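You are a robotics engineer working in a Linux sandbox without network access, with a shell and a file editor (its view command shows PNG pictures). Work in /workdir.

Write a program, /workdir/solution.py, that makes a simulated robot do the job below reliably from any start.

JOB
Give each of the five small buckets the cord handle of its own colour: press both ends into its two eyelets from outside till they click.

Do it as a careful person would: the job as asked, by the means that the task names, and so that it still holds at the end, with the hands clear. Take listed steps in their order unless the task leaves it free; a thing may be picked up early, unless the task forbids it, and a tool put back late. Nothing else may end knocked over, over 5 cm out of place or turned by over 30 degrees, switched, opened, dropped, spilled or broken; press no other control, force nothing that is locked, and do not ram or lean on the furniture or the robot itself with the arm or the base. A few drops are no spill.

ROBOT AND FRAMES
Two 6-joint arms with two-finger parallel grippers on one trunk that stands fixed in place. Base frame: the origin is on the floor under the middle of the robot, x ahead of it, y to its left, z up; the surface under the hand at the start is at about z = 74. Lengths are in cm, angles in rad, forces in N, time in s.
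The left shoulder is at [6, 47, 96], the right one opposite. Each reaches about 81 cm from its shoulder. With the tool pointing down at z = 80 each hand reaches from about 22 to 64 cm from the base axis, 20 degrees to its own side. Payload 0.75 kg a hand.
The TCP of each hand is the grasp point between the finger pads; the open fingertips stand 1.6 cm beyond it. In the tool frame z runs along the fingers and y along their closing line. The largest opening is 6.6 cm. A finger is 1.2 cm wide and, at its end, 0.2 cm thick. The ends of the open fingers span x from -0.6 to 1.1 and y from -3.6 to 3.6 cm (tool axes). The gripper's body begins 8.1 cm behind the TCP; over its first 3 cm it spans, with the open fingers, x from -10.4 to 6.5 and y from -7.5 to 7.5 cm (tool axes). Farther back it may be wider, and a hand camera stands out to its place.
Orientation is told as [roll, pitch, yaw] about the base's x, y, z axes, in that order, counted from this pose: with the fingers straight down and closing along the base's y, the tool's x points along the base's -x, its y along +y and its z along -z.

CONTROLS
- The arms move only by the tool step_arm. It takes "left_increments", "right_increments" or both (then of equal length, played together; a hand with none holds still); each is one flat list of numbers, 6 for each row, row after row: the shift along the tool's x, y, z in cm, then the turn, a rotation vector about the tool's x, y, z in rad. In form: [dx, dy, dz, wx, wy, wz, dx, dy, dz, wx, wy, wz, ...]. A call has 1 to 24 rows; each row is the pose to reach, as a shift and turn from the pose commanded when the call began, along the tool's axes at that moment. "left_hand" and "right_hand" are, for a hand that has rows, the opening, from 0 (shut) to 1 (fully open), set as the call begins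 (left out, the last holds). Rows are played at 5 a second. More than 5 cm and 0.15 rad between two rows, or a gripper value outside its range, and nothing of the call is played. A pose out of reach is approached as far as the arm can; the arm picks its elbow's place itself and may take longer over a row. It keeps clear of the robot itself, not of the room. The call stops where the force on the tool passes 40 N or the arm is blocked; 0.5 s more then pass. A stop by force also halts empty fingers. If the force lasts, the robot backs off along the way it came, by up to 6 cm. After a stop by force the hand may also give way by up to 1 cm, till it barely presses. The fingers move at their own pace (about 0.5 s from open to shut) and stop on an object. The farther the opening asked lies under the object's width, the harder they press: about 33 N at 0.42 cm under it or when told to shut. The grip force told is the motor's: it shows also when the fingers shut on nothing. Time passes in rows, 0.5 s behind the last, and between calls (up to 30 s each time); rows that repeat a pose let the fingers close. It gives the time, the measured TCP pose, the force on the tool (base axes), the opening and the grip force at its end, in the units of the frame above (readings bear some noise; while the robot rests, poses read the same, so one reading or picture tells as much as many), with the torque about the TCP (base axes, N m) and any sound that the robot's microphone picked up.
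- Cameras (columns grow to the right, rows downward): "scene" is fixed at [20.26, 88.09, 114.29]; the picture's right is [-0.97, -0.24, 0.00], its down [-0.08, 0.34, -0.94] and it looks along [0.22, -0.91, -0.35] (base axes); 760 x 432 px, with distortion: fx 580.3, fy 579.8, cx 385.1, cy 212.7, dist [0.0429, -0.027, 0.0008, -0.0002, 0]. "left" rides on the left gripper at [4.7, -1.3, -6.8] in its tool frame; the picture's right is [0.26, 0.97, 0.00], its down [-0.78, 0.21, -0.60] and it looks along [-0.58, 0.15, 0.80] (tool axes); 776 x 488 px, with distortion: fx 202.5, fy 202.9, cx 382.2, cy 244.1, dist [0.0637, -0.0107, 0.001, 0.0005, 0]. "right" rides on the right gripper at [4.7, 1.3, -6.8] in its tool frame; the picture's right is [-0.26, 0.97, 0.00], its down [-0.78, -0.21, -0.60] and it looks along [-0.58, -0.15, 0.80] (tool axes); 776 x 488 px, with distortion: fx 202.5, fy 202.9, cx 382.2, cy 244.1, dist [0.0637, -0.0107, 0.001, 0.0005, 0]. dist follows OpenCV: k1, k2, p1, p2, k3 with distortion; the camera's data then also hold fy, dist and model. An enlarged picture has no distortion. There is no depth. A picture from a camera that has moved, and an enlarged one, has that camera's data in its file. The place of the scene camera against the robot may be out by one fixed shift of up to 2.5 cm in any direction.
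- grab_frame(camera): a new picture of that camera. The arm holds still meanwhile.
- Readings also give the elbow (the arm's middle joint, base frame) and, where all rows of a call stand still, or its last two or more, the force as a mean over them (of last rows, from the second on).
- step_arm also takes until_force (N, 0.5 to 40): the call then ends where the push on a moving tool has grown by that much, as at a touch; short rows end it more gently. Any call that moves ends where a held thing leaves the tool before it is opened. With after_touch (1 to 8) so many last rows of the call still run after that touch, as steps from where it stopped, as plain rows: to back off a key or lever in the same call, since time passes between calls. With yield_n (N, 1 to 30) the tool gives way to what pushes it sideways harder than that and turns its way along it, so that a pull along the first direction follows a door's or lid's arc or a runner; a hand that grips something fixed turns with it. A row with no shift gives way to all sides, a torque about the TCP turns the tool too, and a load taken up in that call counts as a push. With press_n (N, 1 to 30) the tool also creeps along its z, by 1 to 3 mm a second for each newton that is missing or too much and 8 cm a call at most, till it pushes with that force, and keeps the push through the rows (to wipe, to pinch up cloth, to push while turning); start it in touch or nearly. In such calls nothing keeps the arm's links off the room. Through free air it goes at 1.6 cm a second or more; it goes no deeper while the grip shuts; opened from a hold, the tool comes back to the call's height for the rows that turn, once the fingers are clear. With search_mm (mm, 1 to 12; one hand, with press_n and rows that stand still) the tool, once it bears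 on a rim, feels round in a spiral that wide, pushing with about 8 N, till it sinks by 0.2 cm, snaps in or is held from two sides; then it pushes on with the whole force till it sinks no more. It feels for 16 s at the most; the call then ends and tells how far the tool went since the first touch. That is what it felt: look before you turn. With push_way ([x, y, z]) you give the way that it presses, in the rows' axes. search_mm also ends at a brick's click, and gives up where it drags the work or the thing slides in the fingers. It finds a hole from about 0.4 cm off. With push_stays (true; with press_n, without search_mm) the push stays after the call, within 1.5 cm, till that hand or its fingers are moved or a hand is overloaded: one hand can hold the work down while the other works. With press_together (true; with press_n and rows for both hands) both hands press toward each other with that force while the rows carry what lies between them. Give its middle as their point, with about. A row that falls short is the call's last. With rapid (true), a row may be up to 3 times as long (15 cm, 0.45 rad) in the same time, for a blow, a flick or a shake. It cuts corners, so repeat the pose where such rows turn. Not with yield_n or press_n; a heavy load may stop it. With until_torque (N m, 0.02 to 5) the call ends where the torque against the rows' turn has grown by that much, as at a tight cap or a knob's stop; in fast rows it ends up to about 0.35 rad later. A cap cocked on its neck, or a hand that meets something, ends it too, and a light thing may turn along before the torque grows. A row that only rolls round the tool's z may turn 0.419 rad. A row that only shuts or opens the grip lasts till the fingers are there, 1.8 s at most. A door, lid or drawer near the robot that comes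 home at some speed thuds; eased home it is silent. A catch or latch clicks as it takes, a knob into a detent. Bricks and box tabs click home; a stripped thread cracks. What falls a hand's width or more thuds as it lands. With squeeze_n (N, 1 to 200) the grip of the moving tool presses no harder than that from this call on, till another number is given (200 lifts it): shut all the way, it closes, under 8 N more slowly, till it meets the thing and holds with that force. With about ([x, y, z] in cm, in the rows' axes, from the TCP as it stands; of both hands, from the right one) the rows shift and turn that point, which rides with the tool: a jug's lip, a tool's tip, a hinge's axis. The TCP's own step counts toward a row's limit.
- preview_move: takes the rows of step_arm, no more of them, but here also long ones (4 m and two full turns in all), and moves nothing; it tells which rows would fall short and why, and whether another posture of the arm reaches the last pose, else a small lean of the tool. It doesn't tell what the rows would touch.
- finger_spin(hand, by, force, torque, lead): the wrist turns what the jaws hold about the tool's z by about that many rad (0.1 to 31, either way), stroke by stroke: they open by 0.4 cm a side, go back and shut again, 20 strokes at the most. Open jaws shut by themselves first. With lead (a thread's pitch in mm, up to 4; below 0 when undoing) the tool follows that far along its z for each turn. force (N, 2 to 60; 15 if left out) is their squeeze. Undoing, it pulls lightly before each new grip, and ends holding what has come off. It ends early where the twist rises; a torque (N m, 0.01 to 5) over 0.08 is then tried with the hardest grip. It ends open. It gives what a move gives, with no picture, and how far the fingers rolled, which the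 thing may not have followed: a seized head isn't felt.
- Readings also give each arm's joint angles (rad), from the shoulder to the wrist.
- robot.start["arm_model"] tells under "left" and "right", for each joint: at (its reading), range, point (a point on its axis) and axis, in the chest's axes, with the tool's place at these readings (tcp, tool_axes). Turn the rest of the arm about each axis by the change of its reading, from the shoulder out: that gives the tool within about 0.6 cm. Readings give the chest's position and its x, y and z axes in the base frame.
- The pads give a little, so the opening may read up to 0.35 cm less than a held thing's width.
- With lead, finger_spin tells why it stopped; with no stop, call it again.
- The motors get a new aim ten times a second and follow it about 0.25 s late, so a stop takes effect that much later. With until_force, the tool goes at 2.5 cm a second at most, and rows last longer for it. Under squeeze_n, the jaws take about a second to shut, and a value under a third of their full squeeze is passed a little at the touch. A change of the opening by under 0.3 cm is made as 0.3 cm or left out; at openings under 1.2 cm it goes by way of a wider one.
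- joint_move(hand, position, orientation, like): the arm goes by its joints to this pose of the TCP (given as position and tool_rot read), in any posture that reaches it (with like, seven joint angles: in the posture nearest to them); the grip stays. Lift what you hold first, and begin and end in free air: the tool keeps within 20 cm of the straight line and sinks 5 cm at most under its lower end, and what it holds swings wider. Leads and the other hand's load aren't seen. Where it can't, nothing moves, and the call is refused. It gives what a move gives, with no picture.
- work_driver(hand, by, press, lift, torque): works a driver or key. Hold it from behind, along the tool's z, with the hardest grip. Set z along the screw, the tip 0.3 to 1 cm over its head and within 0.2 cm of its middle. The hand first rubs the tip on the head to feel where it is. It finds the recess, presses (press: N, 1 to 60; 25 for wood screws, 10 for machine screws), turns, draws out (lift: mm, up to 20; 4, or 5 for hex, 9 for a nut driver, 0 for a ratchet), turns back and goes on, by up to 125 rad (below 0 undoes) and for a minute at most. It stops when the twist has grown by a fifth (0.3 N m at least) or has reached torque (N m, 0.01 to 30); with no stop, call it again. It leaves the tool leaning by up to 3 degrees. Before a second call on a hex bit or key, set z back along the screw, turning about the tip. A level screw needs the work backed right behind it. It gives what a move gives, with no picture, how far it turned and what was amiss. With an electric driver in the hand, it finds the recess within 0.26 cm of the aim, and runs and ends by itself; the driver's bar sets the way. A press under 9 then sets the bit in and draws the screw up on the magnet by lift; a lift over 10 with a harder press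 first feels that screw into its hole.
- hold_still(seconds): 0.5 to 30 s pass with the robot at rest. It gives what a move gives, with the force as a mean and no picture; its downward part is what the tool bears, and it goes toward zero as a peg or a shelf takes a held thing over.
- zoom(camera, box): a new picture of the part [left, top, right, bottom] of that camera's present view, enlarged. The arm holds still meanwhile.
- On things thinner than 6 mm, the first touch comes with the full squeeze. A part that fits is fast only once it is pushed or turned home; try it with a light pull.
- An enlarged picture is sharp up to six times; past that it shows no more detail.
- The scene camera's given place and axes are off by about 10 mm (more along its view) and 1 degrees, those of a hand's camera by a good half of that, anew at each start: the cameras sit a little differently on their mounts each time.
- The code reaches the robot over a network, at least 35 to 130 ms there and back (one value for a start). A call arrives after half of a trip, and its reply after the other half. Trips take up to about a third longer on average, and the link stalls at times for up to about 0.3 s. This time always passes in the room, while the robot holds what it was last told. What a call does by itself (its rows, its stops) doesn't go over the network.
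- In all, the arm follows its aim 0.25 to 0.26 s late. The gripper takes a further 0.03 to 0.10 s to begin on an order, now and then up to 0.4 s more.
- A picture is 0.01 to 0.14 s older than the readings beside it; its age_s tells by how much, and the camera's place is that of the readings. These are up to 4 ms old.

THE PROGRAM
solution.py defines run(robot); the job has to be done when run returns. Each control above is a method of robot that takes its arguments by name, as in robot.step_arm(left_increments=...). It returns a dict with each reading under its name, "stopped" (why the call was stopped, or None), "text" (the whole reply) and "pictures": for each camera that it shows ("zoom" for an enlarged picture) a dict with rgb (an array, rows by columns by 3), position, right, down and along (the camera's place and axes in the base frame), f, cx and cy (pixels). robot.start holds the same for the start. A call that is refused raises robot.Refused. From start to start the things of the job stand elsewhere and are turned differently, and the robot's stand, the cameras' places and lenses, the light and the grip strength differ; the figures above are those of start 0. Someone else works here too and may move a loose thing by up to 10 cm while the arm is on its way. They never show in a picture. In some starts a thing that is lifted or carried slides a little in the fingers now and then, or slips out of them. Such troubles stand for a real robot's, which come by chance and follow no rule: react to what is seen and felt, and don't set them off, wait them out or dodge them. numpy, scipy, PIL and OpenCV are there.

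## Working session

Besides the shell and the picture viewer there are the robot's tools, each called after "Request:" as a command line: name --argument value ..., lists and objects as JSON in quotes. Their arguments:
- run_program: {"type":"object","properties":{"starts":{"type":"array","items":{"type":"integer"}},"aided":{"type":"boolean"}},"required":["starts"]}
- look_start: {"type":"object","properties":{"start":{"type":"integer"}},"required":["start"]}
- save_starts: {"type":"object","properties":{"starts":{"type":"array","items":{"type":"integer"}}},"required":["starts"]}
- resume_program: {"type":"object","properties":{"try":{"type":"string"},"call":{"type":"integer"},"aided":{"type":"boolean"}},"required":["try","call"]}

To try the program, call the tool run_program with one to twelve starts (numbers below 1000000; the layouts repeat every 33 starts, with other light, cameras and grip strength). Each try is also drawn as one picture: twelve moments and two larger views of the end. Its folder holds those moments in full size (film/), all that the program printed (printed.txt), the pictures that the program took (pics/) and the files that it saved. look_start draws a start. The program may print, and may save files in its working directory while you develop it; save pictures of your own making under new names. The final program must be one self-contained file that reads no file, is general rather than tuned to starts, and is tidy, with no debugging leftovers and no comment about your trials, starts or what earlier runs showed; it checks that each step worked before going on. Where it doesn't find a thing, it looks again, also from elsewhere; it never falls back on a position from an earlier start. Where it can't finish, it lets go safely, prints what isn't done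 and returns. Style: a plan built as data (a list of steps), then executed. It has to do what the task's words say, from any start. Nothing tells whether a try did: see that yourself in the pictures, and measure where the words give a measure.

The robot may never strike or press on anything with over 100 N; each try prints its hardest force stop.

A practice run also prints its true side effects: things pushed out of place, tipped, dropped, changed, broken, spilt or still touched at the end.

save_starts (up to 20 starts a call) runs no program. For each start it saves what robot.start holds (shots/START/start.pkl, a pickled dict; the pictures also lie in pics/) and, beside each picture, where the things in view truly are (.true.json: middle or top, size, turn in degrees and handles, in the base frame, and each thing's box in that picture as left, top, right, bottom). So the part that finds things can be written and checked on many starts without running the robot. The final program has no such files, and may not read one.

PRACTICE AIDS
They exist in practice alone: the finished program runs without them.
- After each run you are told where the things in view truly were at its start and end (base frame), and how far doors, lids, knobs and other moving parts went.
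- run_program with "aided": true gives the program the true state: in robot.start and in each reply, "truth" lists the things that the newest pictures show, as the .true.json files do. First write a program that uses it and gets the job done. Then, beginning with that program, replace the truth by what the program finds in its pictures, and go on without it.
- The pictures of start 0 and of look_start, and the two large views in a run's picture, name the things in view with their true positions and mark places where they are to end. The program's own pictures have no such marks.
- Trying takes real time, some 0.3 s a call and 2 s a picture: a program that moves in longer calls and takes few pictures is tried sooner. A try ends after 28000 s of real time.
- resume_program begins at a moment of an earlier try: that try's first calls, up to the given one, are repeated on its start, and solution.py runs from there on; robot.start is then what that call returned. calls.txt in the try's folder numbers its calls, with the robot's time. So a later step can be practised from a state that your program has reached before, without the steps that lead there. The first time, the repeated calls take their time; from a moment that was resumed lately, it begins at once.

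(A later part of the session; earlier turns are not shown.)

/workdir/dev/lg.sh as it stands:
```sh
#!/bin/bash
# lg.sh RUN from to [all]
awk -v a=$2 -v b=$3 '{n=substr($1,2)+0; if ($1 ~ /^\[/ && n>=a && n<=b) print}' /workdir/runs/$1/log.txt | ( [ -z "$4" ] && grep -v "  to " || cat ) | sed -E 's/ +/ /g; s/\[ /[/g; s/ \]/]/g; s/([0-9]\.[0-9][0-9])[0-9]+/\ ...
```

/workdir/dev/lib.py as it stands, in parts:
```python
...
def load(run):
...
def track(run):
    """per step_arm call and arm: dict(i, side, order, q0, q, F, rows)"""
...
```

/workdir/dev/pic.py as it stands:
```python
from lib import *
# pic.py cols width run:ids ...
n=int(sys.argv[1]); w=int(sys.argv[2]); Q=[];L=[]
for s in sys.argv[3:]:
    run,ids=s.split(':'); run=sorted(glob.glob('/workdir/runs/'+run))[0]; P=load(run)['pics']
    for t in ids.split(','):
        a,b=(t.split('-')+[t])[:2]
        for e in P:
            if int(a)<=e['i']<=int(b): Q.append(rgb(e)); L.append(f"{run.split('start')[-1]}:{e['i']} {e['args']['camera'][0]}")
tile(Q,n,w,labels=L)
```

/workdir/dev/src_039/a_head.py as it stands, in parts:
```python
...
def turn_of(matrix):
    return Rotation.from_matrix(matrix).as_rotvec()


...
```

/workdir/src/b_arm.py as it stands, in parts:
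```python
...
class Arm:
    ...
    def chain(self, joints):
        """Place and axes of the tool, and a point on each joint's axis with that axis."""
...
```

```bash
cd /workdir/dev && ./lg.sh 042_start168 66 78 1 | cut -c1-170; ./lg.sh 042_start168 438 448 1 | cut -c1-170; cat > t10.py <<'E'
from lib import *
d=load('042_start168')
for e in d['log']:
    if e['i'] in (77,447): print(e['text'][:900])
E
python3 t10.py; python3 pic.py 3 560 042_start168:72-77,440-447
```

```text
[66] rim [0.58 -0.33 0.30] [0.00 0.01 1.] 0.98 1.0
[66] sight green [31.58 -0.33 84.85] [0.00 0.01 1.] eye 0.96 1.69
[66] ready? [31.58 -0.33 84.55] 1.69 0.01 6.0
[66] STATE green_take_both_ends cpu 35 t 127.0
[67] to left [29.3 10. 98.] err [0.12 0.07 -0.08] F [-0.8 0.3 -3.3] w 6.57
[69] to left [35.8 -4.2 99.] err [0.41 0.31 -0.43] F [1.3 0.5 1.4] w 6.57
[69] to right [35. -17. 128.] err [-0.11 -0.1 0.09] F [-1.8 -3.1 -5.4] w 1.13
[72] plug 0.74 1 [34.95 -14.86 97.21] [0.02 -0.00 -1.] in hand [1.11 0.38 11.00] [-0.97 -0.03 0.20]
[73] to left [35.3 -10.5 99.2] err [0.07 -0.02 -0.16] F [-3.1 3.9 0.3] w 3.36
[74] plug 0.78 1 [35.03 -14.17 97.32] [0.02 -0.01 -1.] in hand [-0.94 0.06 3.90] [-0.97 -0.00 0.21]
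[75] to left [35.1 -13.3 98.6] err [0.14 0.07 -0.26] F [-3.1 5.1 1.1] w 3.36
[76] plug 0.8 1 [35.05 -13.88 97.46] [0.03 -0.04 -0.99] in hand [-0.73 0.12 0.87] [-0.97 -0.01 0.23]
[77] TROUBLE green take_both_ends a move was cut short: stopped in row 5 left hand: the arm was blocked; the commanded pose is now the measured one
[77] STATE green_recover cpu 37 t 147.1
[439] to left [35.8 -4.2 99.] err [0.57 0.22 -0.2] F [0.5 0.4 1.5] w 6.59
[439] to right [35. -17. 128.] err [-0.37 -0.01 -0.18] F [-2.7 -3.7 -4.6] w 1.11
[442] plug 0.83 1 [34.31 -14.59 97.14] [0.02 0.01 -1.] in hand [0.78 1.25 10.74] [-0.98 -0.03 0.19]
[443] to left [34.6 -10.3 99.2] err [0.25 0.03 -0.21] F [-3.4 4.2 0.7] w 3.39
[444] plug 0.82 1 [34.46 -13.98 97.22] [0.01 -0.02 -1.] in hand [-0.93 0.16 4.03] [-0.97 0.00 0.24]
[445] to left [34.5 -13. 98.5] err [0.26 -0.05 -0.23] F [-3. 4.3 1.] w 3.39
[446] plug 0.79 1 [34.54 -13.76 97.30] [0.01 -0.03 -0.99] in hand [-0.82 0.20 0.84] [-0.97 0.00 0.21]
[447] TROUBLE black take_both_ends a move was cut short: stopped in row 5 left hand: the arm was blocked; the commanded pose is now the measured one
[447] STATE black_recover cpu 113 t 701.1
time_s: 147.1
left_position: [38.85, -11.51, 101.28]
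left_tool_rot: [0.218, 1.485, 1.784]
left_contact_force: [-1.7, 1.8, -1.3]
left_torque: [-0.05, 0.01, -0.04]
left_grip_width: 3.36
left_gripper_force: 0.0
left_joint angles: [0.864, 0.682, 0.0, 1.321, 1.925, 0.768, 1.042]
left_elbow: [21.29, 29.1, 115.47]
right_position: [34.93, -17.51, 128.07]
right_tool_rot: [0.8, 0.145, -1.45]
right_contact_force: [0.4, -0.1, 0.9]
right_torque: [-0.06, 0.05, -0.05]
right_grip_width: 1.13
right_gripper_force: 29.3
right_joint angles: [1.044, -0.061, 0.0, 1.087, -0.538, 1.489, 2.423]
right_elbow: [8.08, -43.39, 126.28]
left joints allow a turn about the tool's z of: [4.014, -1.92]
chest position: [-0.0, -0.0, 96.01]
chest axes: [[1.0, 0.0, 0.0], [0.0, 1.0, 0.0], [0.0, 0.0, 1.0]]
stops so far: 1
stopped in row 5 (left hand): the arm was blocked; the commanded pose is now the measured one
time_s: 701.1
left_position: [38.57, -11.38, 101.06]
left_tool_rot: [0.333, 1.494, 1.909]
left_contact_force: [-2.0, 1.7, -1.3]
left_torque: [-0.04, 0.05, -0.02]
left_grip_width: 3.39
left_gripper_force: 0.0
left_joint angles: [0.869, 0.675, 0.0, 1.351, 1.97, 0.77, 1.004]
left_elbow: [21.1, 29.09, 115.71]
right_position: [34.63, -17.45, 127.81]
right_tool_rot: [0.794, 0.14, -1.449]
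right_contact_force: [-0.5, -1.0, -2.7]
right_torque: [0.06, -0.06, 0.03]
right_grip_width: 1.11
right_gripper_force: 30.2
right_joint angles: [1.052, -0.065, 0.0, 1.096, -0.541, 1.494, 2.426]
right_elbow: [7.98, -43.49, 126.3]
left joints allow a turn about the tool's z of: [4.014, -1.92]
chest position: [-0.0, -0.0, 96.01]
chest axes: [[1.0, 0.0, 0.0], [0.0, 1.0, 0.0], [0.0, 0.0, 1.0]]
stops so far: 5
stopped in row 5 (left hand): the arm was blocked; the commanded pose is now the measured one
```

View /workdir/dev/m.jpg

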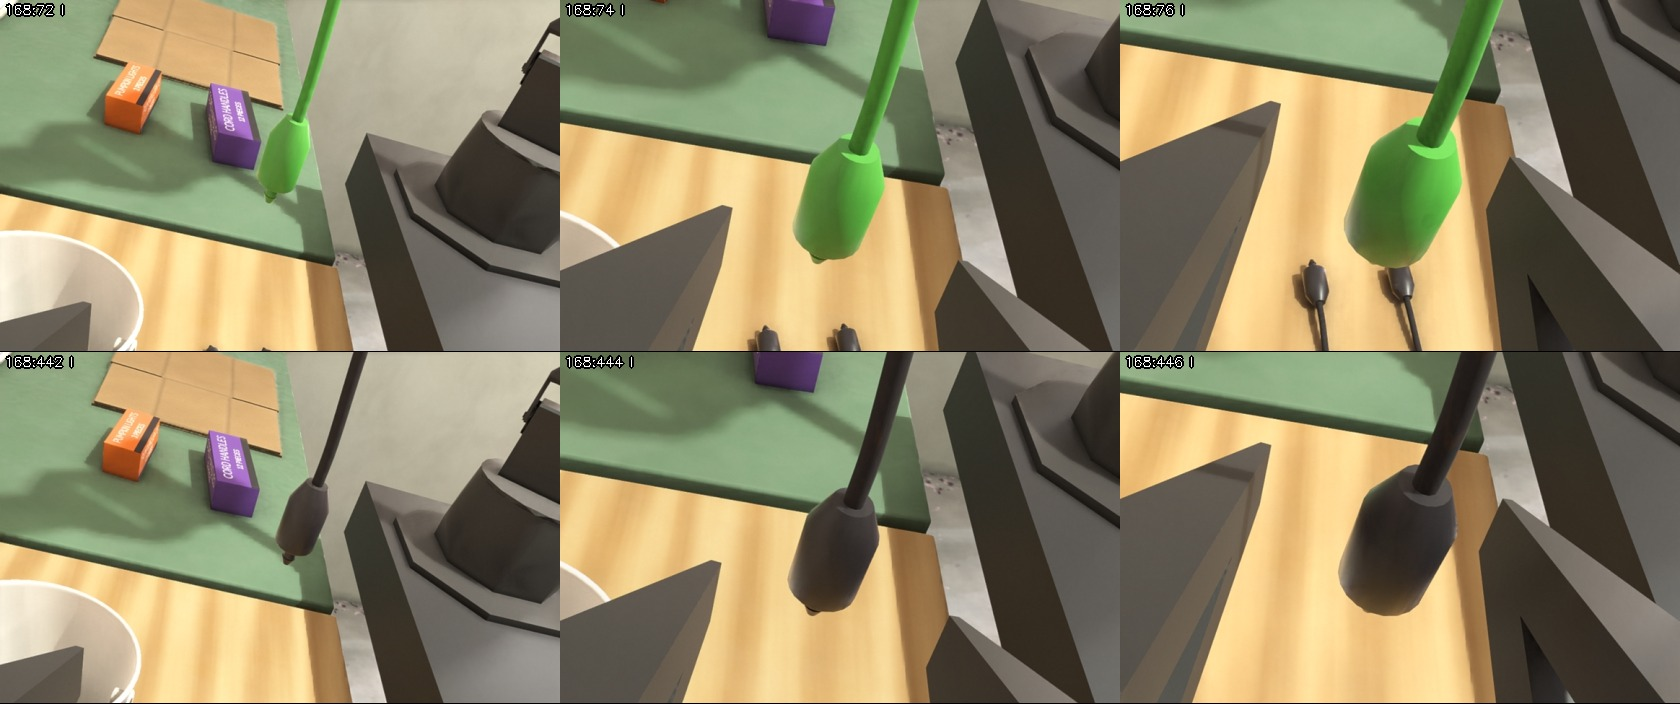

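```bash
cd /workdir/dev && cat > t11.py <<'E'
from lib import *
for run in sorted(glob.glob('/workdir/runs/042_*')):
    run=os.path.basename(run); T=track(run); d=load(run); st={e['i'] for e in d['log'] if e.get('stopped')}
    R=[]
    for t in T:
        if not t['rows'] or t['order'] is None or t['o0'] is None: continue
        a=t['arm']; po,ro=a.chain(t['order'])[:2]; p,r=a.chain(t['q'])[:2]; p0=a.chain(t['q0'])[0]; o0=a.chain(t['o0'])[0]
        R.append((np.linalg.norm(po-p),np.linalg.norm(turn_of(ro.T@r)),np.linalg.norm(po-o0),np.linalg.norm(p-p0),t['i'],t['rows'],a.sign,*(po-p),*(po-o0)))
    R=np.array(R); small=R[R[:,2]<1.5]
    print(run,'max lag',R[:,0].max().round(2),'small moves',np.sort(small[:,0])[-5:],np.sort(small[:,1])[-3:])
    if st:
        for r in small[np.argsort(-small[:,0])[:22]]: print('   ',r.round(2),'STOP' if r[4] in st else '')
E
OMP_NUM_THREADS=1 python3 t11.py; grep -l "was blocked" ../runs/*/log.txt
```

```text
042_start144 max lag 3.12 small moves [2.663 2.691 2.721 2.891 2.995] [0.057 0.058 0.067]
042_start157 max lag 3.41 small moves [2.465 2.508 2.547 2.646 2.705] [0.059 0.06  0.065]
042_start158 max lag 3.2 small moves [2.535 2.652 2.68  2.691 2.97 ] [0.055 0.063 0.067]
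042_start159 max lag 3.42 small moves [2.491 2.506 2.551 2.613 2.78 ] [0.058 0.061 0.062]
042_start160 max lag 3.45 small moves [2.47  2.541 2.751 3.04  3.16 ] [0.063 0.068 0.07 ]
042_start162 max lag 3.57 small moves [2.547 2.591 2.619 2.757 2.871] [0.058 0.059 0.06 ]
042_start165 max lag 3.48 small moves [2.581 2.626 2.811 2.98  3.012] [0.06  0.061 0.063]
042_start166 max lag 3.27 small moves [2.566 2.584 2.592 2.674 2.694] [0.059 0.062 0.062]
042_start167 max lag 2.77 small moves [2.447 2.48  2.483 2.578 2.68 ] [0.056 0.057 0.06 ]
042_start168 max lag 2.5 small moves [2.223 2.226 2.263 2.433 2.447] [0.054 0.055 0.059]
    [  2.45   0.06   0.25   0.03 561.     3.    -1.    -1.04   1.93   1.08  -0.11   0.21   0.1 ] 
    [  2.43   0.04   0.28   0.04 561.     3.     1.    -1.17  -1.98   0.79  -0.15  -0.22   0.09] 
    [  2.26   0.05   0.42   0.2  337.     3.    -1.    -1.     1.69   1.12  -0.23   0.32   0.13] 
    [  2.23   0.05   0.25   0.05 560.     3.    -1.    -0.94   1.75   0.99  -0.11   0.21   0.1 ] 
    [  2.22   0.04   0.43   0.39 369.     3.    -1.    -1.26   1.6    0.91  -0.24   0.32   0.13] 
    [  2.19   0.05   0.4    0.25 871.     3.    -1.    -0.89   1.68   1.07  -0.21   0.32   0.13] 
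    [  2.17   0.03   0.28   0.02 560.     3.     1.    -1.06  -1.75   0.7   -0.15  -0.22   0.09] 
    [  2.16   0.04   0.71   0.1  368.     3.    -1.    -1.32   1.5    0.8   -0.4    0.54   0.22] 
    [  2.13   0.03   0.29   0.02 747.     3.     1.    -1.1   -1.67   0.74  -0.17  -0.22   0.09] 
    [   2.09    0.04    0.37    0.24 1071.      3.     -1.     -0.96    1.56    1.02   -0.18    0.3     0.13] 
    [  2.08   0.05   0.23   0.06 747.     3.    -1.    -0.59   1.6    1.18  -0.07   0.19   0.11] 
    [  2.03   0.04   0.69   0.15 336.     3.    -1.    -0.91   1.51   1.01  -0.38   0.54   0.21] 
    [  2.     0.04   0.67   0.27 870.     3.    -1.    -0.86   1.54   0.95  -0.34   0.53   0.22] 
    [  1.99   0.04   0.4    0.32 892.     3.    -1.    -1.01   1.47   0.9   -0.21   0.31   0.14] 
    [  1.99   0.05   0.38   0.21 559.     3.    -1.    -0.88   1.54   0.89  -0.16   0.31   0.14] 
    [  1.97   0.05   0.23   0.12 743.     3.    -1.    -0.59   1.51   1.13  -0.07   0.19   0.11] 
    [   1.92    0.04    0.62    0.17 1070.      3.     -1.     -0.97    1.4     0.88   -0.3     0.5     0.22] 
    [  1.9    0.03   0.42   0.25 559.     3.     1.    -0.91  -1.55   0.6   -0.22  -0.33   0.14] 
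    [  1.87   0.04   0.67   0.21 891.     3.    -1.    -1.06   1.34   0.77  -0.35   0.52   0.23] 
    [  1.85   0.05   0.34   0.18 742.     3.    -1.    -0.57   1.43   1.03  -0.11   0.29   0.16] 
    [  1.83   0.03   0.45   0.25 742.     3.     1.    -0.97  -1.44   0.57  -0.26  -0.34   0.13] 
    [  1.81   0.05   0.63   0.21 558.     3.    -1.    -0.8    1.43   0.77  -0.26   0.53   0.24] 
042_start169 max lag 3.28 small moves [2.904 2.925 2.992 3.017 3.135] [0.065 0.069 0.072]
042_start182 max lag 3.69 small moves [2.42  2.441 2.448 2.601 2.744] [0.059 0.061 0.063]
../runs/038_start135/log.txt
../runs/042_start168/log.txt
```

```bash
cd /workdir/dev && grep "was blocked" ../runs/038_start135/log.txt | cut -c1-120; cat > t12.py <<'E'
from lib import *
for run in ['042_start168','038_start135','042_start169','042_start165']:
    T=track(run); d=load(run); st={e['i'] for e in d['log'] if e.get('stopped')}; tm={e['i']:e.get('time_s') for e in d['log']}
    print(run); n=0
    for t in T:
        if not t['rows'] or t['order'] is None or t['o0'] is None: continue
        a=t['arm']; po,ro=a.chain(t['order'])[:2]; p,r=a.chain(t['q'])[:2]; p0=a.chain(t['q0'])[0]; o0=a.chain(t['o0'])[0]
        if t['i'] in st or (t['rows']==5 and 3.2<t['w']<3.5 and np.linalg.norm(po-o0)<2 and n<14):
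            n+=1; print(t['i'],a.side,t['rows'],'cmd',(po-o0).round(2),'moved',(p-p0).round(2),'lag0',(o0-p0).round(2),'lag',(po-p).round(2),np.linalg.norm(po-p).round(2),'STOP' if t['i'] in st else '')
E
OMP_NUM_THREADS=1 python3 t12.py
```

```text
[325] TROUBLE black take_both_ends a move was stopped: stopped in row 5 (left hand): the arm was blocked; the commanded 
042_start168
77 left 5 cmd [0.06 0.62 1.63] moved [-0.04  0.26  0.37] lag0 [-0.15 -0.31  0.82] lag [-0.06  0.05  2.07] 2.08 STOP
97 left 5 cmd [0.26 0.45 1.39] moved [-0.03  0.13  0.57] lag0 [-0.1  -0.29 -0.61] lag [0.19 0.03 0.21] 0.28 STOP
126 left 5 cmd [0.26 0.6  1.69] moved [0.01 0.35 0.29] lag0 [-0.12 -0.28 -0.87] lag [ 0.13 -0.03  0.53] 0.55 STOP
154 left 5 cmd [0.21 0.43 1.55] moved [0.1  0.13 0.36] lag0 [-0.04 -0.25 -0.85] lag [0.07 0.05 0.34] 0.35 
156 left 4 cmd [0. 0. 0.] moved [-0.    0.    0.02] lag0 [0.07 0.05 0.34] lag [0.07 0.05 0.32] 0.33 STOP
242 left 5 cmd [0.35 0.68 1.48] moved [0.21 0.38 0.28] lag0 [ 0.01 -0.28 -0.84] lag [0.16 0.01 0.35] 0.39 
244 left 5 cmd [-0.54 -0.23  0.18] moved [-0.29 -0.12  0.43] lag0 [0.16 0.01 0.35] lag [-0.1  -0.09  0.1 ] 0.17 
246 left 5 cmd [ 0.02  0.12 -0.28] moved [ 0.03 -0.02  0.03] lag0 [-0.1  -0.09  0.1 ] lag [-0.1   0.05 -0.21] 0.24 
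265 right 5 cmd [-0.02 -0.3   1.48] moved [-0.13 -0.03  0.24] lag0 [-0.23  0.26 -0.07] lag [-0.12 -0.    1.17] 1.18 
267 right 5 cmd [0.04 0.07 0.2 ] moved [0.04 0.02 0.19] lag0 [-0.12 -0.    1.17] lag [-0.12  0.04  1.19] 1.2 
447 left 5 cmd [0.13 0.54 1.47] moved [0.02 0.29 0.27] lag0 [-0.03 -0.19 -0.84] lag [0.08 0.06 0.36] 0.37 STOP
467 left 5 cmd [0.32 0.52 1.33] moved [0.18 0.15 0.15] lag0 [-0.02 -0.37 -0.67] lag [ 0.13 -0.    0.51] 0.53 
469 left 5 cmd [-0.4  -0.1   0.24] moved [-0.36 -0.03  0.41] lag0 [ 0.13 -0.    0.51] lag [ 0.09 -0.07  0.35] 0.36 
588 right 5 cmd [ 0.05 -0.46  1.62] moved [-0.09 -0.25  0.4 ] lag0 [-0.23  0.2  -0.14] lag [-0.09 -0.01  1.08] 1.08 
038_start135
76 left 5 cmd [0.2  0.51 1.68] moved [0.12 0.26 0.51] lag0 [-0.17 -0.19  0.78] lag [-0.09  0.06  1.95] 1.96 
183 right 5 cmd [-0.   -0.37  1.6 ] moved [-0.13 -0.13  0.31] lag0 [-0.07  0.3   0.11] lag [0.06 0.06 1.4 ] 1.4 
325 left 5 cmd [0.11 0.71 1.53] moved [0.04 0.43 0.29] lag0 [-0.15 -0.22  0.71] lag [-0.09  0.07  1.95] 1.95 STOP
353 left 5 cmd [0.   0.64 1.59] moved [ 0.09  0.25 -0.35] lag0 [-0.02 -0.16 -0.83] lag [-0.11  0.23  1.11] 1.14 
355 left 5 cmd [ 0.15  0.24 -0.14] moved [ 0.1   0.28 -0.22] lag0 [-0.11  0.23  1.11] lag [-0.06  0.19  1.18] 1.2 
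042_start169
325 left 5 cmd [0.05 0.38 1.44] moved [-0.01  0.14  0.43] lag0 [-0.1  -0.13  0.85] lag [-0.04  0.1   1.86] 1.87 
344 right 5 cmd [-0.09 -0.34  1.65] moved [-0.02 -0.03  0.49] lag0 [0.11 0.23 0.17] lag [ 0.05 -0.08  1.33] 1.34 
346 right 5 cmd [ 0.1  -0.1  -0.37] moved [ 0.14 -0.09 -0.25] lag0 [ 0.05 -0.08  1.33] lag [ 0.   -0.09  1.21] 1.21 
482 left 5 cmd [0.13 0.43 1.52] moved [0.04 0.17 0.37] lag0 [-0.11 -0.19  0.96] lag [-0.03  0.07  2.11] 2.11 
830 left 5 cmd [0.06 0.4  1.49] moved [0.05 0.23 0.34] lag0 [-0.1  -0.02  0.9 ] lag [-0.09  0.15  2.05] 2.06 
042_start165
109 left 5 cmd [0.2  0.53 1.68] moved [0.06 0.34 0.48] lag0 [-0.13 -0.09  0.57] lag [0.   0.1  1.77] 1.77 
128 right 5 cmd [ 0.06 -0.45  1.33] moved [-0.04 -0.16  0.26] lag0 [-0.1   0.14  0.41] lag [-0.   -0.16  1.48] 1.49 
130 right 5 cmd [-0.02 -0.1  -0.21] moved [ 0.06 -0.16 -0.1 ] lag0 [-0.   -0.16  1.48] lag [-0.08 -0.09  1.37] 1.37 
381 right 5 cmd [-0.07 -0.48  1.28] moved [-0.16 -0.17  0.02] lag0 [-0.13  0.08  0.25] lag [-0.04 -0.23  1.51] 1.53 
556 left 5 cmd [0.11 0.27 1.52] moved [-0.11  0.06  0.18] lag0 [-0.13 -0.14  0.57] lag [0.09 0.07 1.91] 1.92 
558 left 5 cmd [0.09 0.11 0.18] moved [ 0.02 -0.03  0.23] lag0 [0.09 0.07 1.91] lag [0.16 0.21 1.87] 1.89 
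664 left 5 cmd [0.21 0.41 1.72] moved [0.03 0.11 0.36] lag0 [-0.07 -0.21  0.66] lag [0.11 0.09 2.02] 2.03 
702 right 5 cmd [ 0.03 -0.49  1.66] moved [-0.03 -0.24  0.31] lag0 [-0.08  0.16  0.51] lag [-0.02 -0.09  1.85] 1.86 
```

```bash
cd /workdir && ls dev src && cat dev/mk.sh dev/harness.py dev/e9.py && wc -l src/*.py
```

```text
dev:
_e.py
_res.py
base.py
crop.py
dist.py
e1.py
e10.py
e11.py
e12.py
e13.py
e14.py
e2.py
e3.py
e4.py
e5.py
e6.py
e7.py
e8.py
e9.py
ed.py
ent.pkl
ent.py
ent2.py
ents.py
entset.py
err.pkl
fin.py
harness.py
jl.py
lg.sh
lib.py
m.jpg
mk.sh
mm.pkl
mont.py
o.txt
p1.py
p2.py
p3.py
p4.py
p5.py
p6.py
pic.py
plugset.py
res.py
s.jpg
sc.py
show.py
src_039
t1.py
t10.py
t11.py
t12.py
t13.py
t14.py
t15.py
t16.py
t17.py
t18.py
t19.py
t2.py
t20.py
t21.py
t22.py
t23.py
t24.py
t25.py
t3.py
t30.py
t31.py
t32.py
t33.py
t34.py
t35.py
t36.py
t37.py
t38.py
t4.py
t40.py
t41.py
t42.py
t43.py
t44.py
t45.py
t46.py
t47.py
t48.py
t5.py
t6.py
t7.py
t8.py
t9.py
tile.py
ws.pkl

src:
a_head.py
b_arm.py
c_view.py
d_see.py
e_survey.py
f_plan.py
g_job.py
#!/bin/bash
cd /workdir; cat src/*.py dev/harness.py "$@" > solution.py; python3 -c "import ast;ast.parse(open('/workdir/solution.py').read())"

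# ---- development harness (not part of the final program) ----
import pickle as _pk, os as _os, traceback as _tb, time as _tm
np.set_printoptions(suppress=True, linewidth=200, precision=3)
_log = []
_logf = [None]; _base = [0]
def note(*a):
    if _logf[0] is None: _logf[0] = open('log.txt', 'w')
    print(f'[{len(_log) + _base[0]}]', ' '.join(map(str, a)).replace('array', '').replace('np.float64', ''), file=_logf[0], flush=True)
class _Spy:
    def __init__(s, robot):
        s._r = robot; s.start = robot.start; s.Refused = robot.Refused
    def __getattr__(s, name):
        f = getattr(s._r, name)
        def call(**k):
            if len(_log) > globals().get('_CAP', 1200): raise RuntimeError('dev cap')
            r = f(**k)
            e = {a: b for a, b in r.items() if a != 'pictures'}
            e['call'] = name; e['args'] = k
            for c, p in r.get('pictures', {}).items():
                e['pic'] = {a: b for a, b in p.items() if a != 'rgb'}
                e['npic'] = sum('pic' in x for x in _log)
            _log.append(e)
            return r
        return call
def run(robot):
    try:
        _main(_Spy(robot))
    except Exception:
        note(_tb.format_exc()); print(_tb.format_exc()[-600:])
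    finally:
        _pk.dump(dict(start={a: b for a, b in robot.start.items() if a != 'pictures'}, log=_log, base=_base[0]), open('log.pkl', 'wb'))
class _P(_pk.Pickler):
    def persistent_id(s, o):
        if isinstance(o, _Spy): return 'robot'
        if isinstance(o, type) and globals().get(o.__name__) is o and o.__module__ == Rig.__module__: return o.__name__
def checkpoint(scene, name, plan=None):
    if plan: scene.plan = [(f.__name__, b) for f, b in plan]
    rig = scene.rig; rig.reading = {k: v for k, v in rig.reading.items() if k != 'pictures'}
    for a in rig.arms: a.lens.rgb = a.lens.hidden = None
    _P(open(f'{len(_log) + _base[0]}_{name}.state', 'wb')).dump(scene); note('STATE', name, 'cpu', round(_tm.process_time()), 't', rig.reading['time_s'])
def load_state(robot, path):
    class U(_pk.Unpickler):
        def persistent_load(s, i): return robot if i == 'robot' else globals()[i]
    _base[0] = int(_os.path.basename(path).split('_')[0])
    return U(open(path, 'rb')).load()
def _main(robot):
    cv2.setNumThreads(1)
    if '_STATE' in globals():
        scene=load_state(robot,_STATE); plan=[(globals()[f],b) for f,b in scene.plan][:globals().get('_N',999)]
    else:
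        scene=Scene(Rig(robot)); scene.survey(0); plan=make_plan(scene)
    execute(scene,plan); wind_up(scene); note('END',[(b.colour,b.seated,b.troubles) for b in scene.buckets]); checkpoint(scene,'end')
   45 src/a_head.py
  297 src/b_arm.py
   77 src/c_view.py
  382 src/d_see.py
  193 src/e_survey.py
  209 src/f_plan.py
  641 src/g_job.py
 1844 total
```

```bash
cd /workdir && cat src/a_head.py src/b_arm.py
```

```text
from contextlib import suppress
from functools import cached_property
from itertools import product

import cv2
import numpy as np
from scipy import ndimage
from scipy.cluster.hierarchy import fcluster, linkage
from scipy.optimize import least_squares, linear_sum_assignment
from scipy.spatial.distance import cdist
from scipy.spatial.transform import Rotation

UP = np.array([0.0, 0.0, 1.0])
FINGERS_DOWN = np.diag([-1.0, 1.0, -1.0])


def unit(v):
    v = np.asarray(v, float)
    return v / np.maximum(np.linalg.norm(v, axis=-1, keepdims=True), 1e-9)


def turn(rotvec):
    return cv2.Rodrigues(np.asarray(rotvec, float))[0]


def turn_of(matrix):
    return Rotation.from_matrix(matrix).as_rotvec()


def wrap(angle):
    return (angle + np.pi) % (2 * np.pi) - np.pi


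def heading(angle):
    return np.array([np.cos(angle), np.sin(angle), 0.0])


def bearing(v):
    return float(np.arctan2(v[1], v[0]))


def facing(yaw, pitch=0.0, roll=0.0):
    """Tool axes with the camera looking along yaw; pitch swings the fingertips that way."""
    return turn([0, 0, yaw]) @ turn([roll, 0, 0]) @ turn([0, -pitch, 0]) @ FINGERS_DOWN



CLEAR_Z, HANGING_Z = 93.0, 121.0
PARKED = (30, 42, 102), 0.0, 0.0, 0.0
WAITING = (35, 38, 125), np.pi / 2, -0.2, -0.8


class Trouble(Exception):
    """A step did not work out."""


class Arm:
    """One arm with its hand camera. Poses are true ones: the readings, corrected by `bias`."""

    JOINTS = [0, 1, 3, 4, 5, 6]
    WITHOUT_SHOULDER, WITHOUT_WRIST = [1, 0, 1, 1, 1, 1], [1, 1, 1, 0, 0, 0]
    WIDE = 6.6
    GIVE = np.array([6.6, 3.0, 2.8, 12.8, 6.1, 15.0]) / 1e5
    SAG = np.array([0.0, 3.6, 1.1, 10.0, 6.5, 0.0]) / 1e4

    def __init__(self, rig, side):
        self.rig, self.side = rig, side
        self.sign = 1 if side == "left" else -1
        model = rig.reading["arm_model"][side]
        at, points = np.array(model["at"])[self.JOINTS], np.array(model["point"])[self.JOINTS]
        links = np.diff(np.vstack([points[[1, 2, 4]], model["tcp"]]), axis=0)
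        self.limits = np.array(model["range"])[self.JOINTS]
        self.shoulder = points[1] + rig.reading["chest position"]
        self.lengths = np.linalg.norm(links, axis=1)
        self.crook = np.arctan2(links[0] @ heading(-self.sign * at[0]), links[0, 2]) - at[1]
        self.limits[[2, 4], 0] = self.crook + 0.2, 0.15
        self.bias = np.zeros(6)
        self.lag, self.trim, self.adrift = np.zeros((2, 6)), np.zeros(6), []
        self.aim = self.chain(self.joints + self.lead(self.joints, 0) * [0, 0.8, 0, 0, 0, 0])[:2]
        picture, (place, rot) = rig.reading["pictures"][side], self.told
        self.mount = (rot.T @ (picture["position"] - place),
                      turn(turn_of(rot.T @ np.array([picture[name] for name in ("right", "down", "along")]).T)))
        self.lens = View(picture, *self.mount)
        self.wood, self.peep, self.plug, self.load, self.other = None, None, None, None, None

    def read(self, name):
        return np.array(self.rig.reading[f"{self.side}_{name}"], float)

    @property
    def width(self):
        return float(self.read("grip_width"))

    @property
    def told(self):
        return self.read("position"), Rotation.from_euler("xyz", self.read("tool_rot")).as_matrix() @ FINGERS_DOWN

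    @property
    def joints(self):
        coarse = self.read("joint angles")[self.JOINTS]
        fine = self.inverse(*self.told)
        return coarse if fine is None else fine

    @property
    def pose(self):
        return self.pose_at(self.joints)

    def pose_at(self, joints):
        return self.chain(joints + self.bias)[:2]

    def chain(self, joints):
        """Place and axes of the tool, and a point on each joint's axis with that axis."""
        spin = -self.sign * UP
        waist = turn(spin * joints[0])
        forearm = waist @ turn([0, joints[1] + joints[2], 0]) @ turn(spin * joints[3])
        rot = forearm @ turn([0, joints[4], 0]) @ turn(spin * joints[5])
        elbow = self.shoulder + waist @ turn([0, joints[1] + self.crook, 0])[:, 2] * self.lengths[0]
        wrist = elbow + forearm[:, 2] * self.lengths[1]
        return (wrist + rot[:, 2] * self.lengths[2], rot, np.array([self.shoulder, self.shoulder, elbow, wrist, wrist, wrist]),
                np.array([spin, waist[:, 1], waist[:, 1], forearm @ spin, forearm[:, 1], rot @ spin]))

    def inverse(self, place, rot):
        upper, lower, hand = self.lengths
        wrist = place - hand * rot[:, 2] - self.shoulder
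        span = np.linalg.norm(wrist)
        if not 12 < span < upper + lower:
            return None
        slope = np.arccos(wrist[2] / span)
        first = slope - np.arccos((upper ** 2 + span ** 2 - lower ** 2) / (2 * upper * span)) - self.crook
        second = slope + np.arccos((lower ** 2 + span ** 2 - upper ** 2) / (2 * lower * span))
        rest = turn([0, -second, 0]) @ turn([0, 0, -bearing(wrist)]) @ rot
        return np.array([-self.sign * bearing(wrist), first, second - first, -self.sign * bearing(rest[:, 2]),
                         np.arccos(np.clip(rest[2, 2], -1, 1)), -self.sign * np.arctan2(rest[2, 1], -rest[2, 0])])

    def posture(self, place, rot):
        """The joint readings that bring the tool to a pose, or None where it is out of reach."""
        joints = self.inverse(np.asarray(place, float), rot)
        return joints - self.bias if joints is not None and self.allows(joints - self.bias) else None

    def reach(self, place, rot):
        joints = self.posture(place, rot)
        if joints is None:
            raise Trouble(f"the {self.side} hand cannot reach {np.round(place, 1)}")
        return joints

    def allows(self, joints):
        return joints is not None and ((joints > self.limits[:, 0] + 0.04) & (joints < self.limits[:, 1] - 0.04)).all()

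    def strain(self, place, rot):
        """How ill a pose suits fine work: the arm stretched out, the wrist straight or a joint near its end."""
        joints = self.posture(place, rot)
        if joints is None:
            return np.inf
        return float(np.sum(np.maximum([(1.25 - joints[2]) / 0.22, (0.65 - joints[4]) / 0.13, (abs(joints[5]) - 2.5) / 0.15], 0) ** 2))

    def jacobian(self, joints, point):
        place, rot, points, axes = self.chain(joints + self.bias)
        return np.vstack([np.cross(axes, place + rot @ point - points).T, axes.T])

    def shifted(self, joints, point, shift, using):
        """Joint readings that shift a point of the tool by means of some joints, turning it as little as these can."""
        for _ in range(12):
            jac = self.jacobian(joints, point) * using
            joints = joints + np.linalg.solve(jac.T @ jac + 0.1 * np.eye(6), jac[:3].T @ shift / 12)
        return joints

    def lead(self, joints, sense):
        """How far the order must lie ahead of each joint, for its load and its friction; sense is the way it turns, -1 to 1."""
        levers = self.jacobian(joints, [0, 0, -12])[2]
        friction = np.array([3, 2 - 0.4 * levers[1], 8, 2, 4.5, 3]) / 1000
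        return self.SAG * levers + self.lag[0] + (friction + self.lag[1]) * sense

    def learn(self, order, short, sense):
        """Takes in how far the joints fell short in free air. After a stop, that tells where the order really stands."""
        if self.adrift:
            self.aim = self.chain(order - self.adrift.pop() * short)[:2]
        else:
            self.lag += 0.06 * np.clip(short, -0.008, 0.008) * [np.abs(sense), sense]

    def route(self, order, count):
        """Poses on the way to some joint angles: a straight line where the arm can follow one, the tool turning as the joints would."""
        start = self.inverse(*self.aim)
        start = self.joints if start is None else start
        parts = np.arange(1, count + 1) / count
        arc = [self.chain(start + part * (order - start))[:2] for part in parts]
        for part in (0.2, 0.4, 0.6, 0.8):
            between = start + part * (order - start)
            joints = self.inverse(self.aim[0] + part * (arc[-1][0] - self.aim[0]), self.chain(between)[1])
            if not self.allows(joints) or np.abs(joints - between).max() > 0.8:
                return arc
        return [(self.aim[0] + part * (arc[-1][0] - self.aim[0]), rot) for part, (_, rot) in zip(parts, arc)]

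    def rows_needed(self, order, pace):
        poses = [self.aim] + self.route(order, 12)
        steps = [max(np.linalg.norm(b[0] - a[0]) / pace, np.linalg.norm(turn_of(a[1].T @ b[1])) / 0.13) for a, b in zip(poses, poses[1:])]
        return max(1, int(np.ceil(12 * max(steps))))

    def go(self, place, rot, opening=None, **options):
        self.rig.go({self: (place, rot)}, opening, **options)

    def raised(self, level):
        """Joint readings with the hand straight above its place, keeping its turn where the arm can."""
        place, rot = self.pose
        goal = self.posture([*place[:2], level], rot)
        if goal is None or goal[2] < 0.6:
            return self.shifted(self.joints, np.zeros(3), (level - place[2]) * UP, self.WITHOUT_WRIST)
        return goal

    def rise(self, level, **options):
        if self.pose[0][2] < level - 1:
            self.rig.drive({self: self.raised(level)}, **options)

    def travel(self, place, rot, opening=None):
        """Goes to a pose by a way that passes over the buckets."""
        self.rise(CLEAR_Z)
        if place[2] < CLEAR_Z - 1:
            self.go([*place[:2], CLEAR_Z], rot, opening)
        self.go(place, rot, opening)

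    def park(self):
        place, rot = self.mirrored(WAITING if self.plug else PARKED)
        if np.linalg.norm(self.pose[0] - place) > 3:
            self.rise(HANGING_Z if self.plug else CLEAR_Z, pace=2.5)
            self.go(place, rot, None if self.plug else self.WIDE, pace=3.0 if self.plug else 4.0)

    def mirrored(self, pose):
        """This arm's version of a pose that is given as the left hand's place, yaw, pitch and roll."""
        place, yaw, pitch, roll = pose
        return np.array(place, float) * [1, self.sign, 1], facing(yaw * self.sign, pitch, roll * self.sign)

    def grip(self, opening):
        self.rig.play({self: [self.aim] * 4}, opening)

    def unload(self):
        """Lifts the hand just enough that it does not bear on the table."""
        push = self.read("contact_force")[2]
        if push > 5:
            self.rig.play({self: [(self.aim[0] + 0.02 * (push - 2) * UP, self.aim[1])] * 2})

    def at(self, point):
        place, rot = self.pose
        return place + rot @ point

    def view(self, picture, joints=None):
        return self.view_from(picture, *(self.pose if joints is None else self.pose_at(joints)))

    def view_from(self, picture, place, rot, fingers=(-1, 1), width=None):
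        view = View(picture, place + rot @ self.mount[0], rot @ self.mount[1], self.wood)
        for side, hull in product(fingers, FINGER_HULLS):
            view.hide(place + (hull + [0, (width or self.width) / 2, 0]) * [1, side, 1] @ rot.T)
        return view

    def picture(self):
        return self.rig.robot.grab_frame(camera=self.side)["pictures"][self.side]

    def enlarged(self, point, span):
        """An enlarged picture that is about `span` cm high at a point."""
        place, rot = self.pose
        self.lens.place, self.lens.axes = place + rot @ self.mount[0], rot @ self.mount[1]
        depth, size = max((point - self.lens.place) @ self.lens.axes[:, 2], 3.0), self.lens.size
        half = np.clip(span * self.lens.focal[0] / depth / size[1], 1 / 5.5, 0.9) * size / 2
        middle = np.clip(self.lens.pixels(point), half, size - half)
        box = [int(round(v)) for v in np.r_[middle - half, middle + half]]
        return self.rig.robot.zoom(camera=self.side, box=box)["pictures"]["zoom"]

    def peer(self, point, span):
        return self.view(self.enlarged(point, span))


class Rig:
    """Both arms. Its moves take a dict from arm to goal, and play the arms together."""

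    def __init__(self, robot):
        self.robot, self.reading, self.clicks = robot, robot.start, 0
        self.arms = self.left, self.right = Arm(self, "left"), Arm(self, "right")
        self.left.other, self.right.other = self.right, self.left

    def free_arms(self):
        return [arm for arm in self.arms if not arm.plug]

    def holders(self):
        return [arm for arm in self.arms if arm.plug]

    def loose_holders(self):
        return [arm for arm in self.holders() if not arm.plug.seated]

    def take(self, reply):
        self.reading = reply
        self.clicks += str(reply.get("heard")).count("snap")
        if reply.get("heard"): note("HEARD", reply["heard"])

    def wait(self, seconds):
        self.take(self.robot.hold_still(seconds=seconds))

    def play(self, routes, opening=None):
        for first in range(0, max(len(poses) for poses in routes.values()), 24):
            orders = {}
            for arm, poses in routes.items():
                place, rot = arm.aim
                rows = [np.r_[rot.T @ (p - place), turn_of(rot.T @ r)] for p, r in poses[first:first + 24]]
                orders[f"{arm.side}_increments"] = np.ravel(rows).tolist()
                if opening is not None:
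                    orders[f"{arm.side}_hand"] = opening / arm.WIDE
            self.take(self.robot.step_arm(**orders))
            for arm, poses in routes.items():
                arm.aim = poses[first:first + 24][-1]
            if "out of reach" in self.reading["text"]: note("REACH", [l for l in self.reading["text"].split("\n") if "out of reach" in l])
            if self.reading["stopped"] or "out of reach" in self.reading["text"]:
                for arm in self.arms if self.reading["stopped"] else routes:
                    arm.aim, arm.adrift = arm.told, [0.3, 0.5, 1.0]
                raise Trouble(f"a move was cut short: {self.reading['stopped'] or 'out of reach'}")

    def drive(self, goals, opening=None, pace=4.0, least=3):
        """Goes to the given joint readings, leading each joint by the lag that it has shown."""
        senses = {arm: np.tanh((goal - arm.joints) / 0.003) for arm, goal in goals.items()}
        orders = {arm: goal + arm.lead(goal, senses[arm]) for arm, goal in goals.items()}
        count = max(least, *(arm.rows_needed(order, pace) for arm, order in orders.items()))
        self.play({arm: arm.route(order, count) for arm, order in orders.items()}, opening)
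        for arm, goal in goals.items():
            arm.trim = np.zeros(6)
            if np.linalg.norm(arm.read("contact_force")) < 8:
                arm.learn(orders[arm], goal - arm.joints, senses[arm])
            note("  to", arm.side, arm.pose_at(goal)[0].round(1), "err", (arm.pose[0] - arm.pose_at(goal)[0]).round(2), "F", arm.read("contact_force"), "w", arm.width)

    def go(self, poses, opening=None, **options):
        self.drive({arm: arm.reach(*pose) for arm, pose in poses.items()}, opening, **options)

    def ease(self, orders, rows=3):
        """A small move. The wrists roll slightly to and fro meanwhile, which makes the joints follow closely."""
        routes = {}
        for arm, order in orders.items():
            start = arm.inverse(*arm.aim)
            poses = [arm.chain(start + min(1, row / rows) * (order - start))[:2] for row in range(1, rows + 3)]
            routes[arm] = [(place, rot @ turn([0, 0, 0.03 * (-1) ** row])) for row, (place, rot) in enumerate(poses[:-1])] + poses[-1:]
        self.play(routes)

    def nudge(self, targets, rows=3):
        """Brings a point of each tool to a near place, sparing the shoulder, whose friction is the largest."""
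        goals = {arm: arm.shifted(arm.joints, point, place - arm.at(point), arm.WITHOUT_SHOULDER) for arm, (point, place) in targets.items()}
        self.ease({arm: goal + arm.trim + arm.lead(goal, 0.45 * np.tanh((goal - arm.joints) / 0.003)) for arm, goal in goals.items()}, rows)
        for arm, goal in goals.items():
            arm.trim += 0.7 * np.clip(goal - arm.joints, -0.012, 0.012)
            note("  to", arm.side, "nudge err", (arm.at(targets[arm][0]) - targets[arm][1]).round(2), "F", arm.read("contact_force"), "trim", (1000 * arm.trim).round())
```

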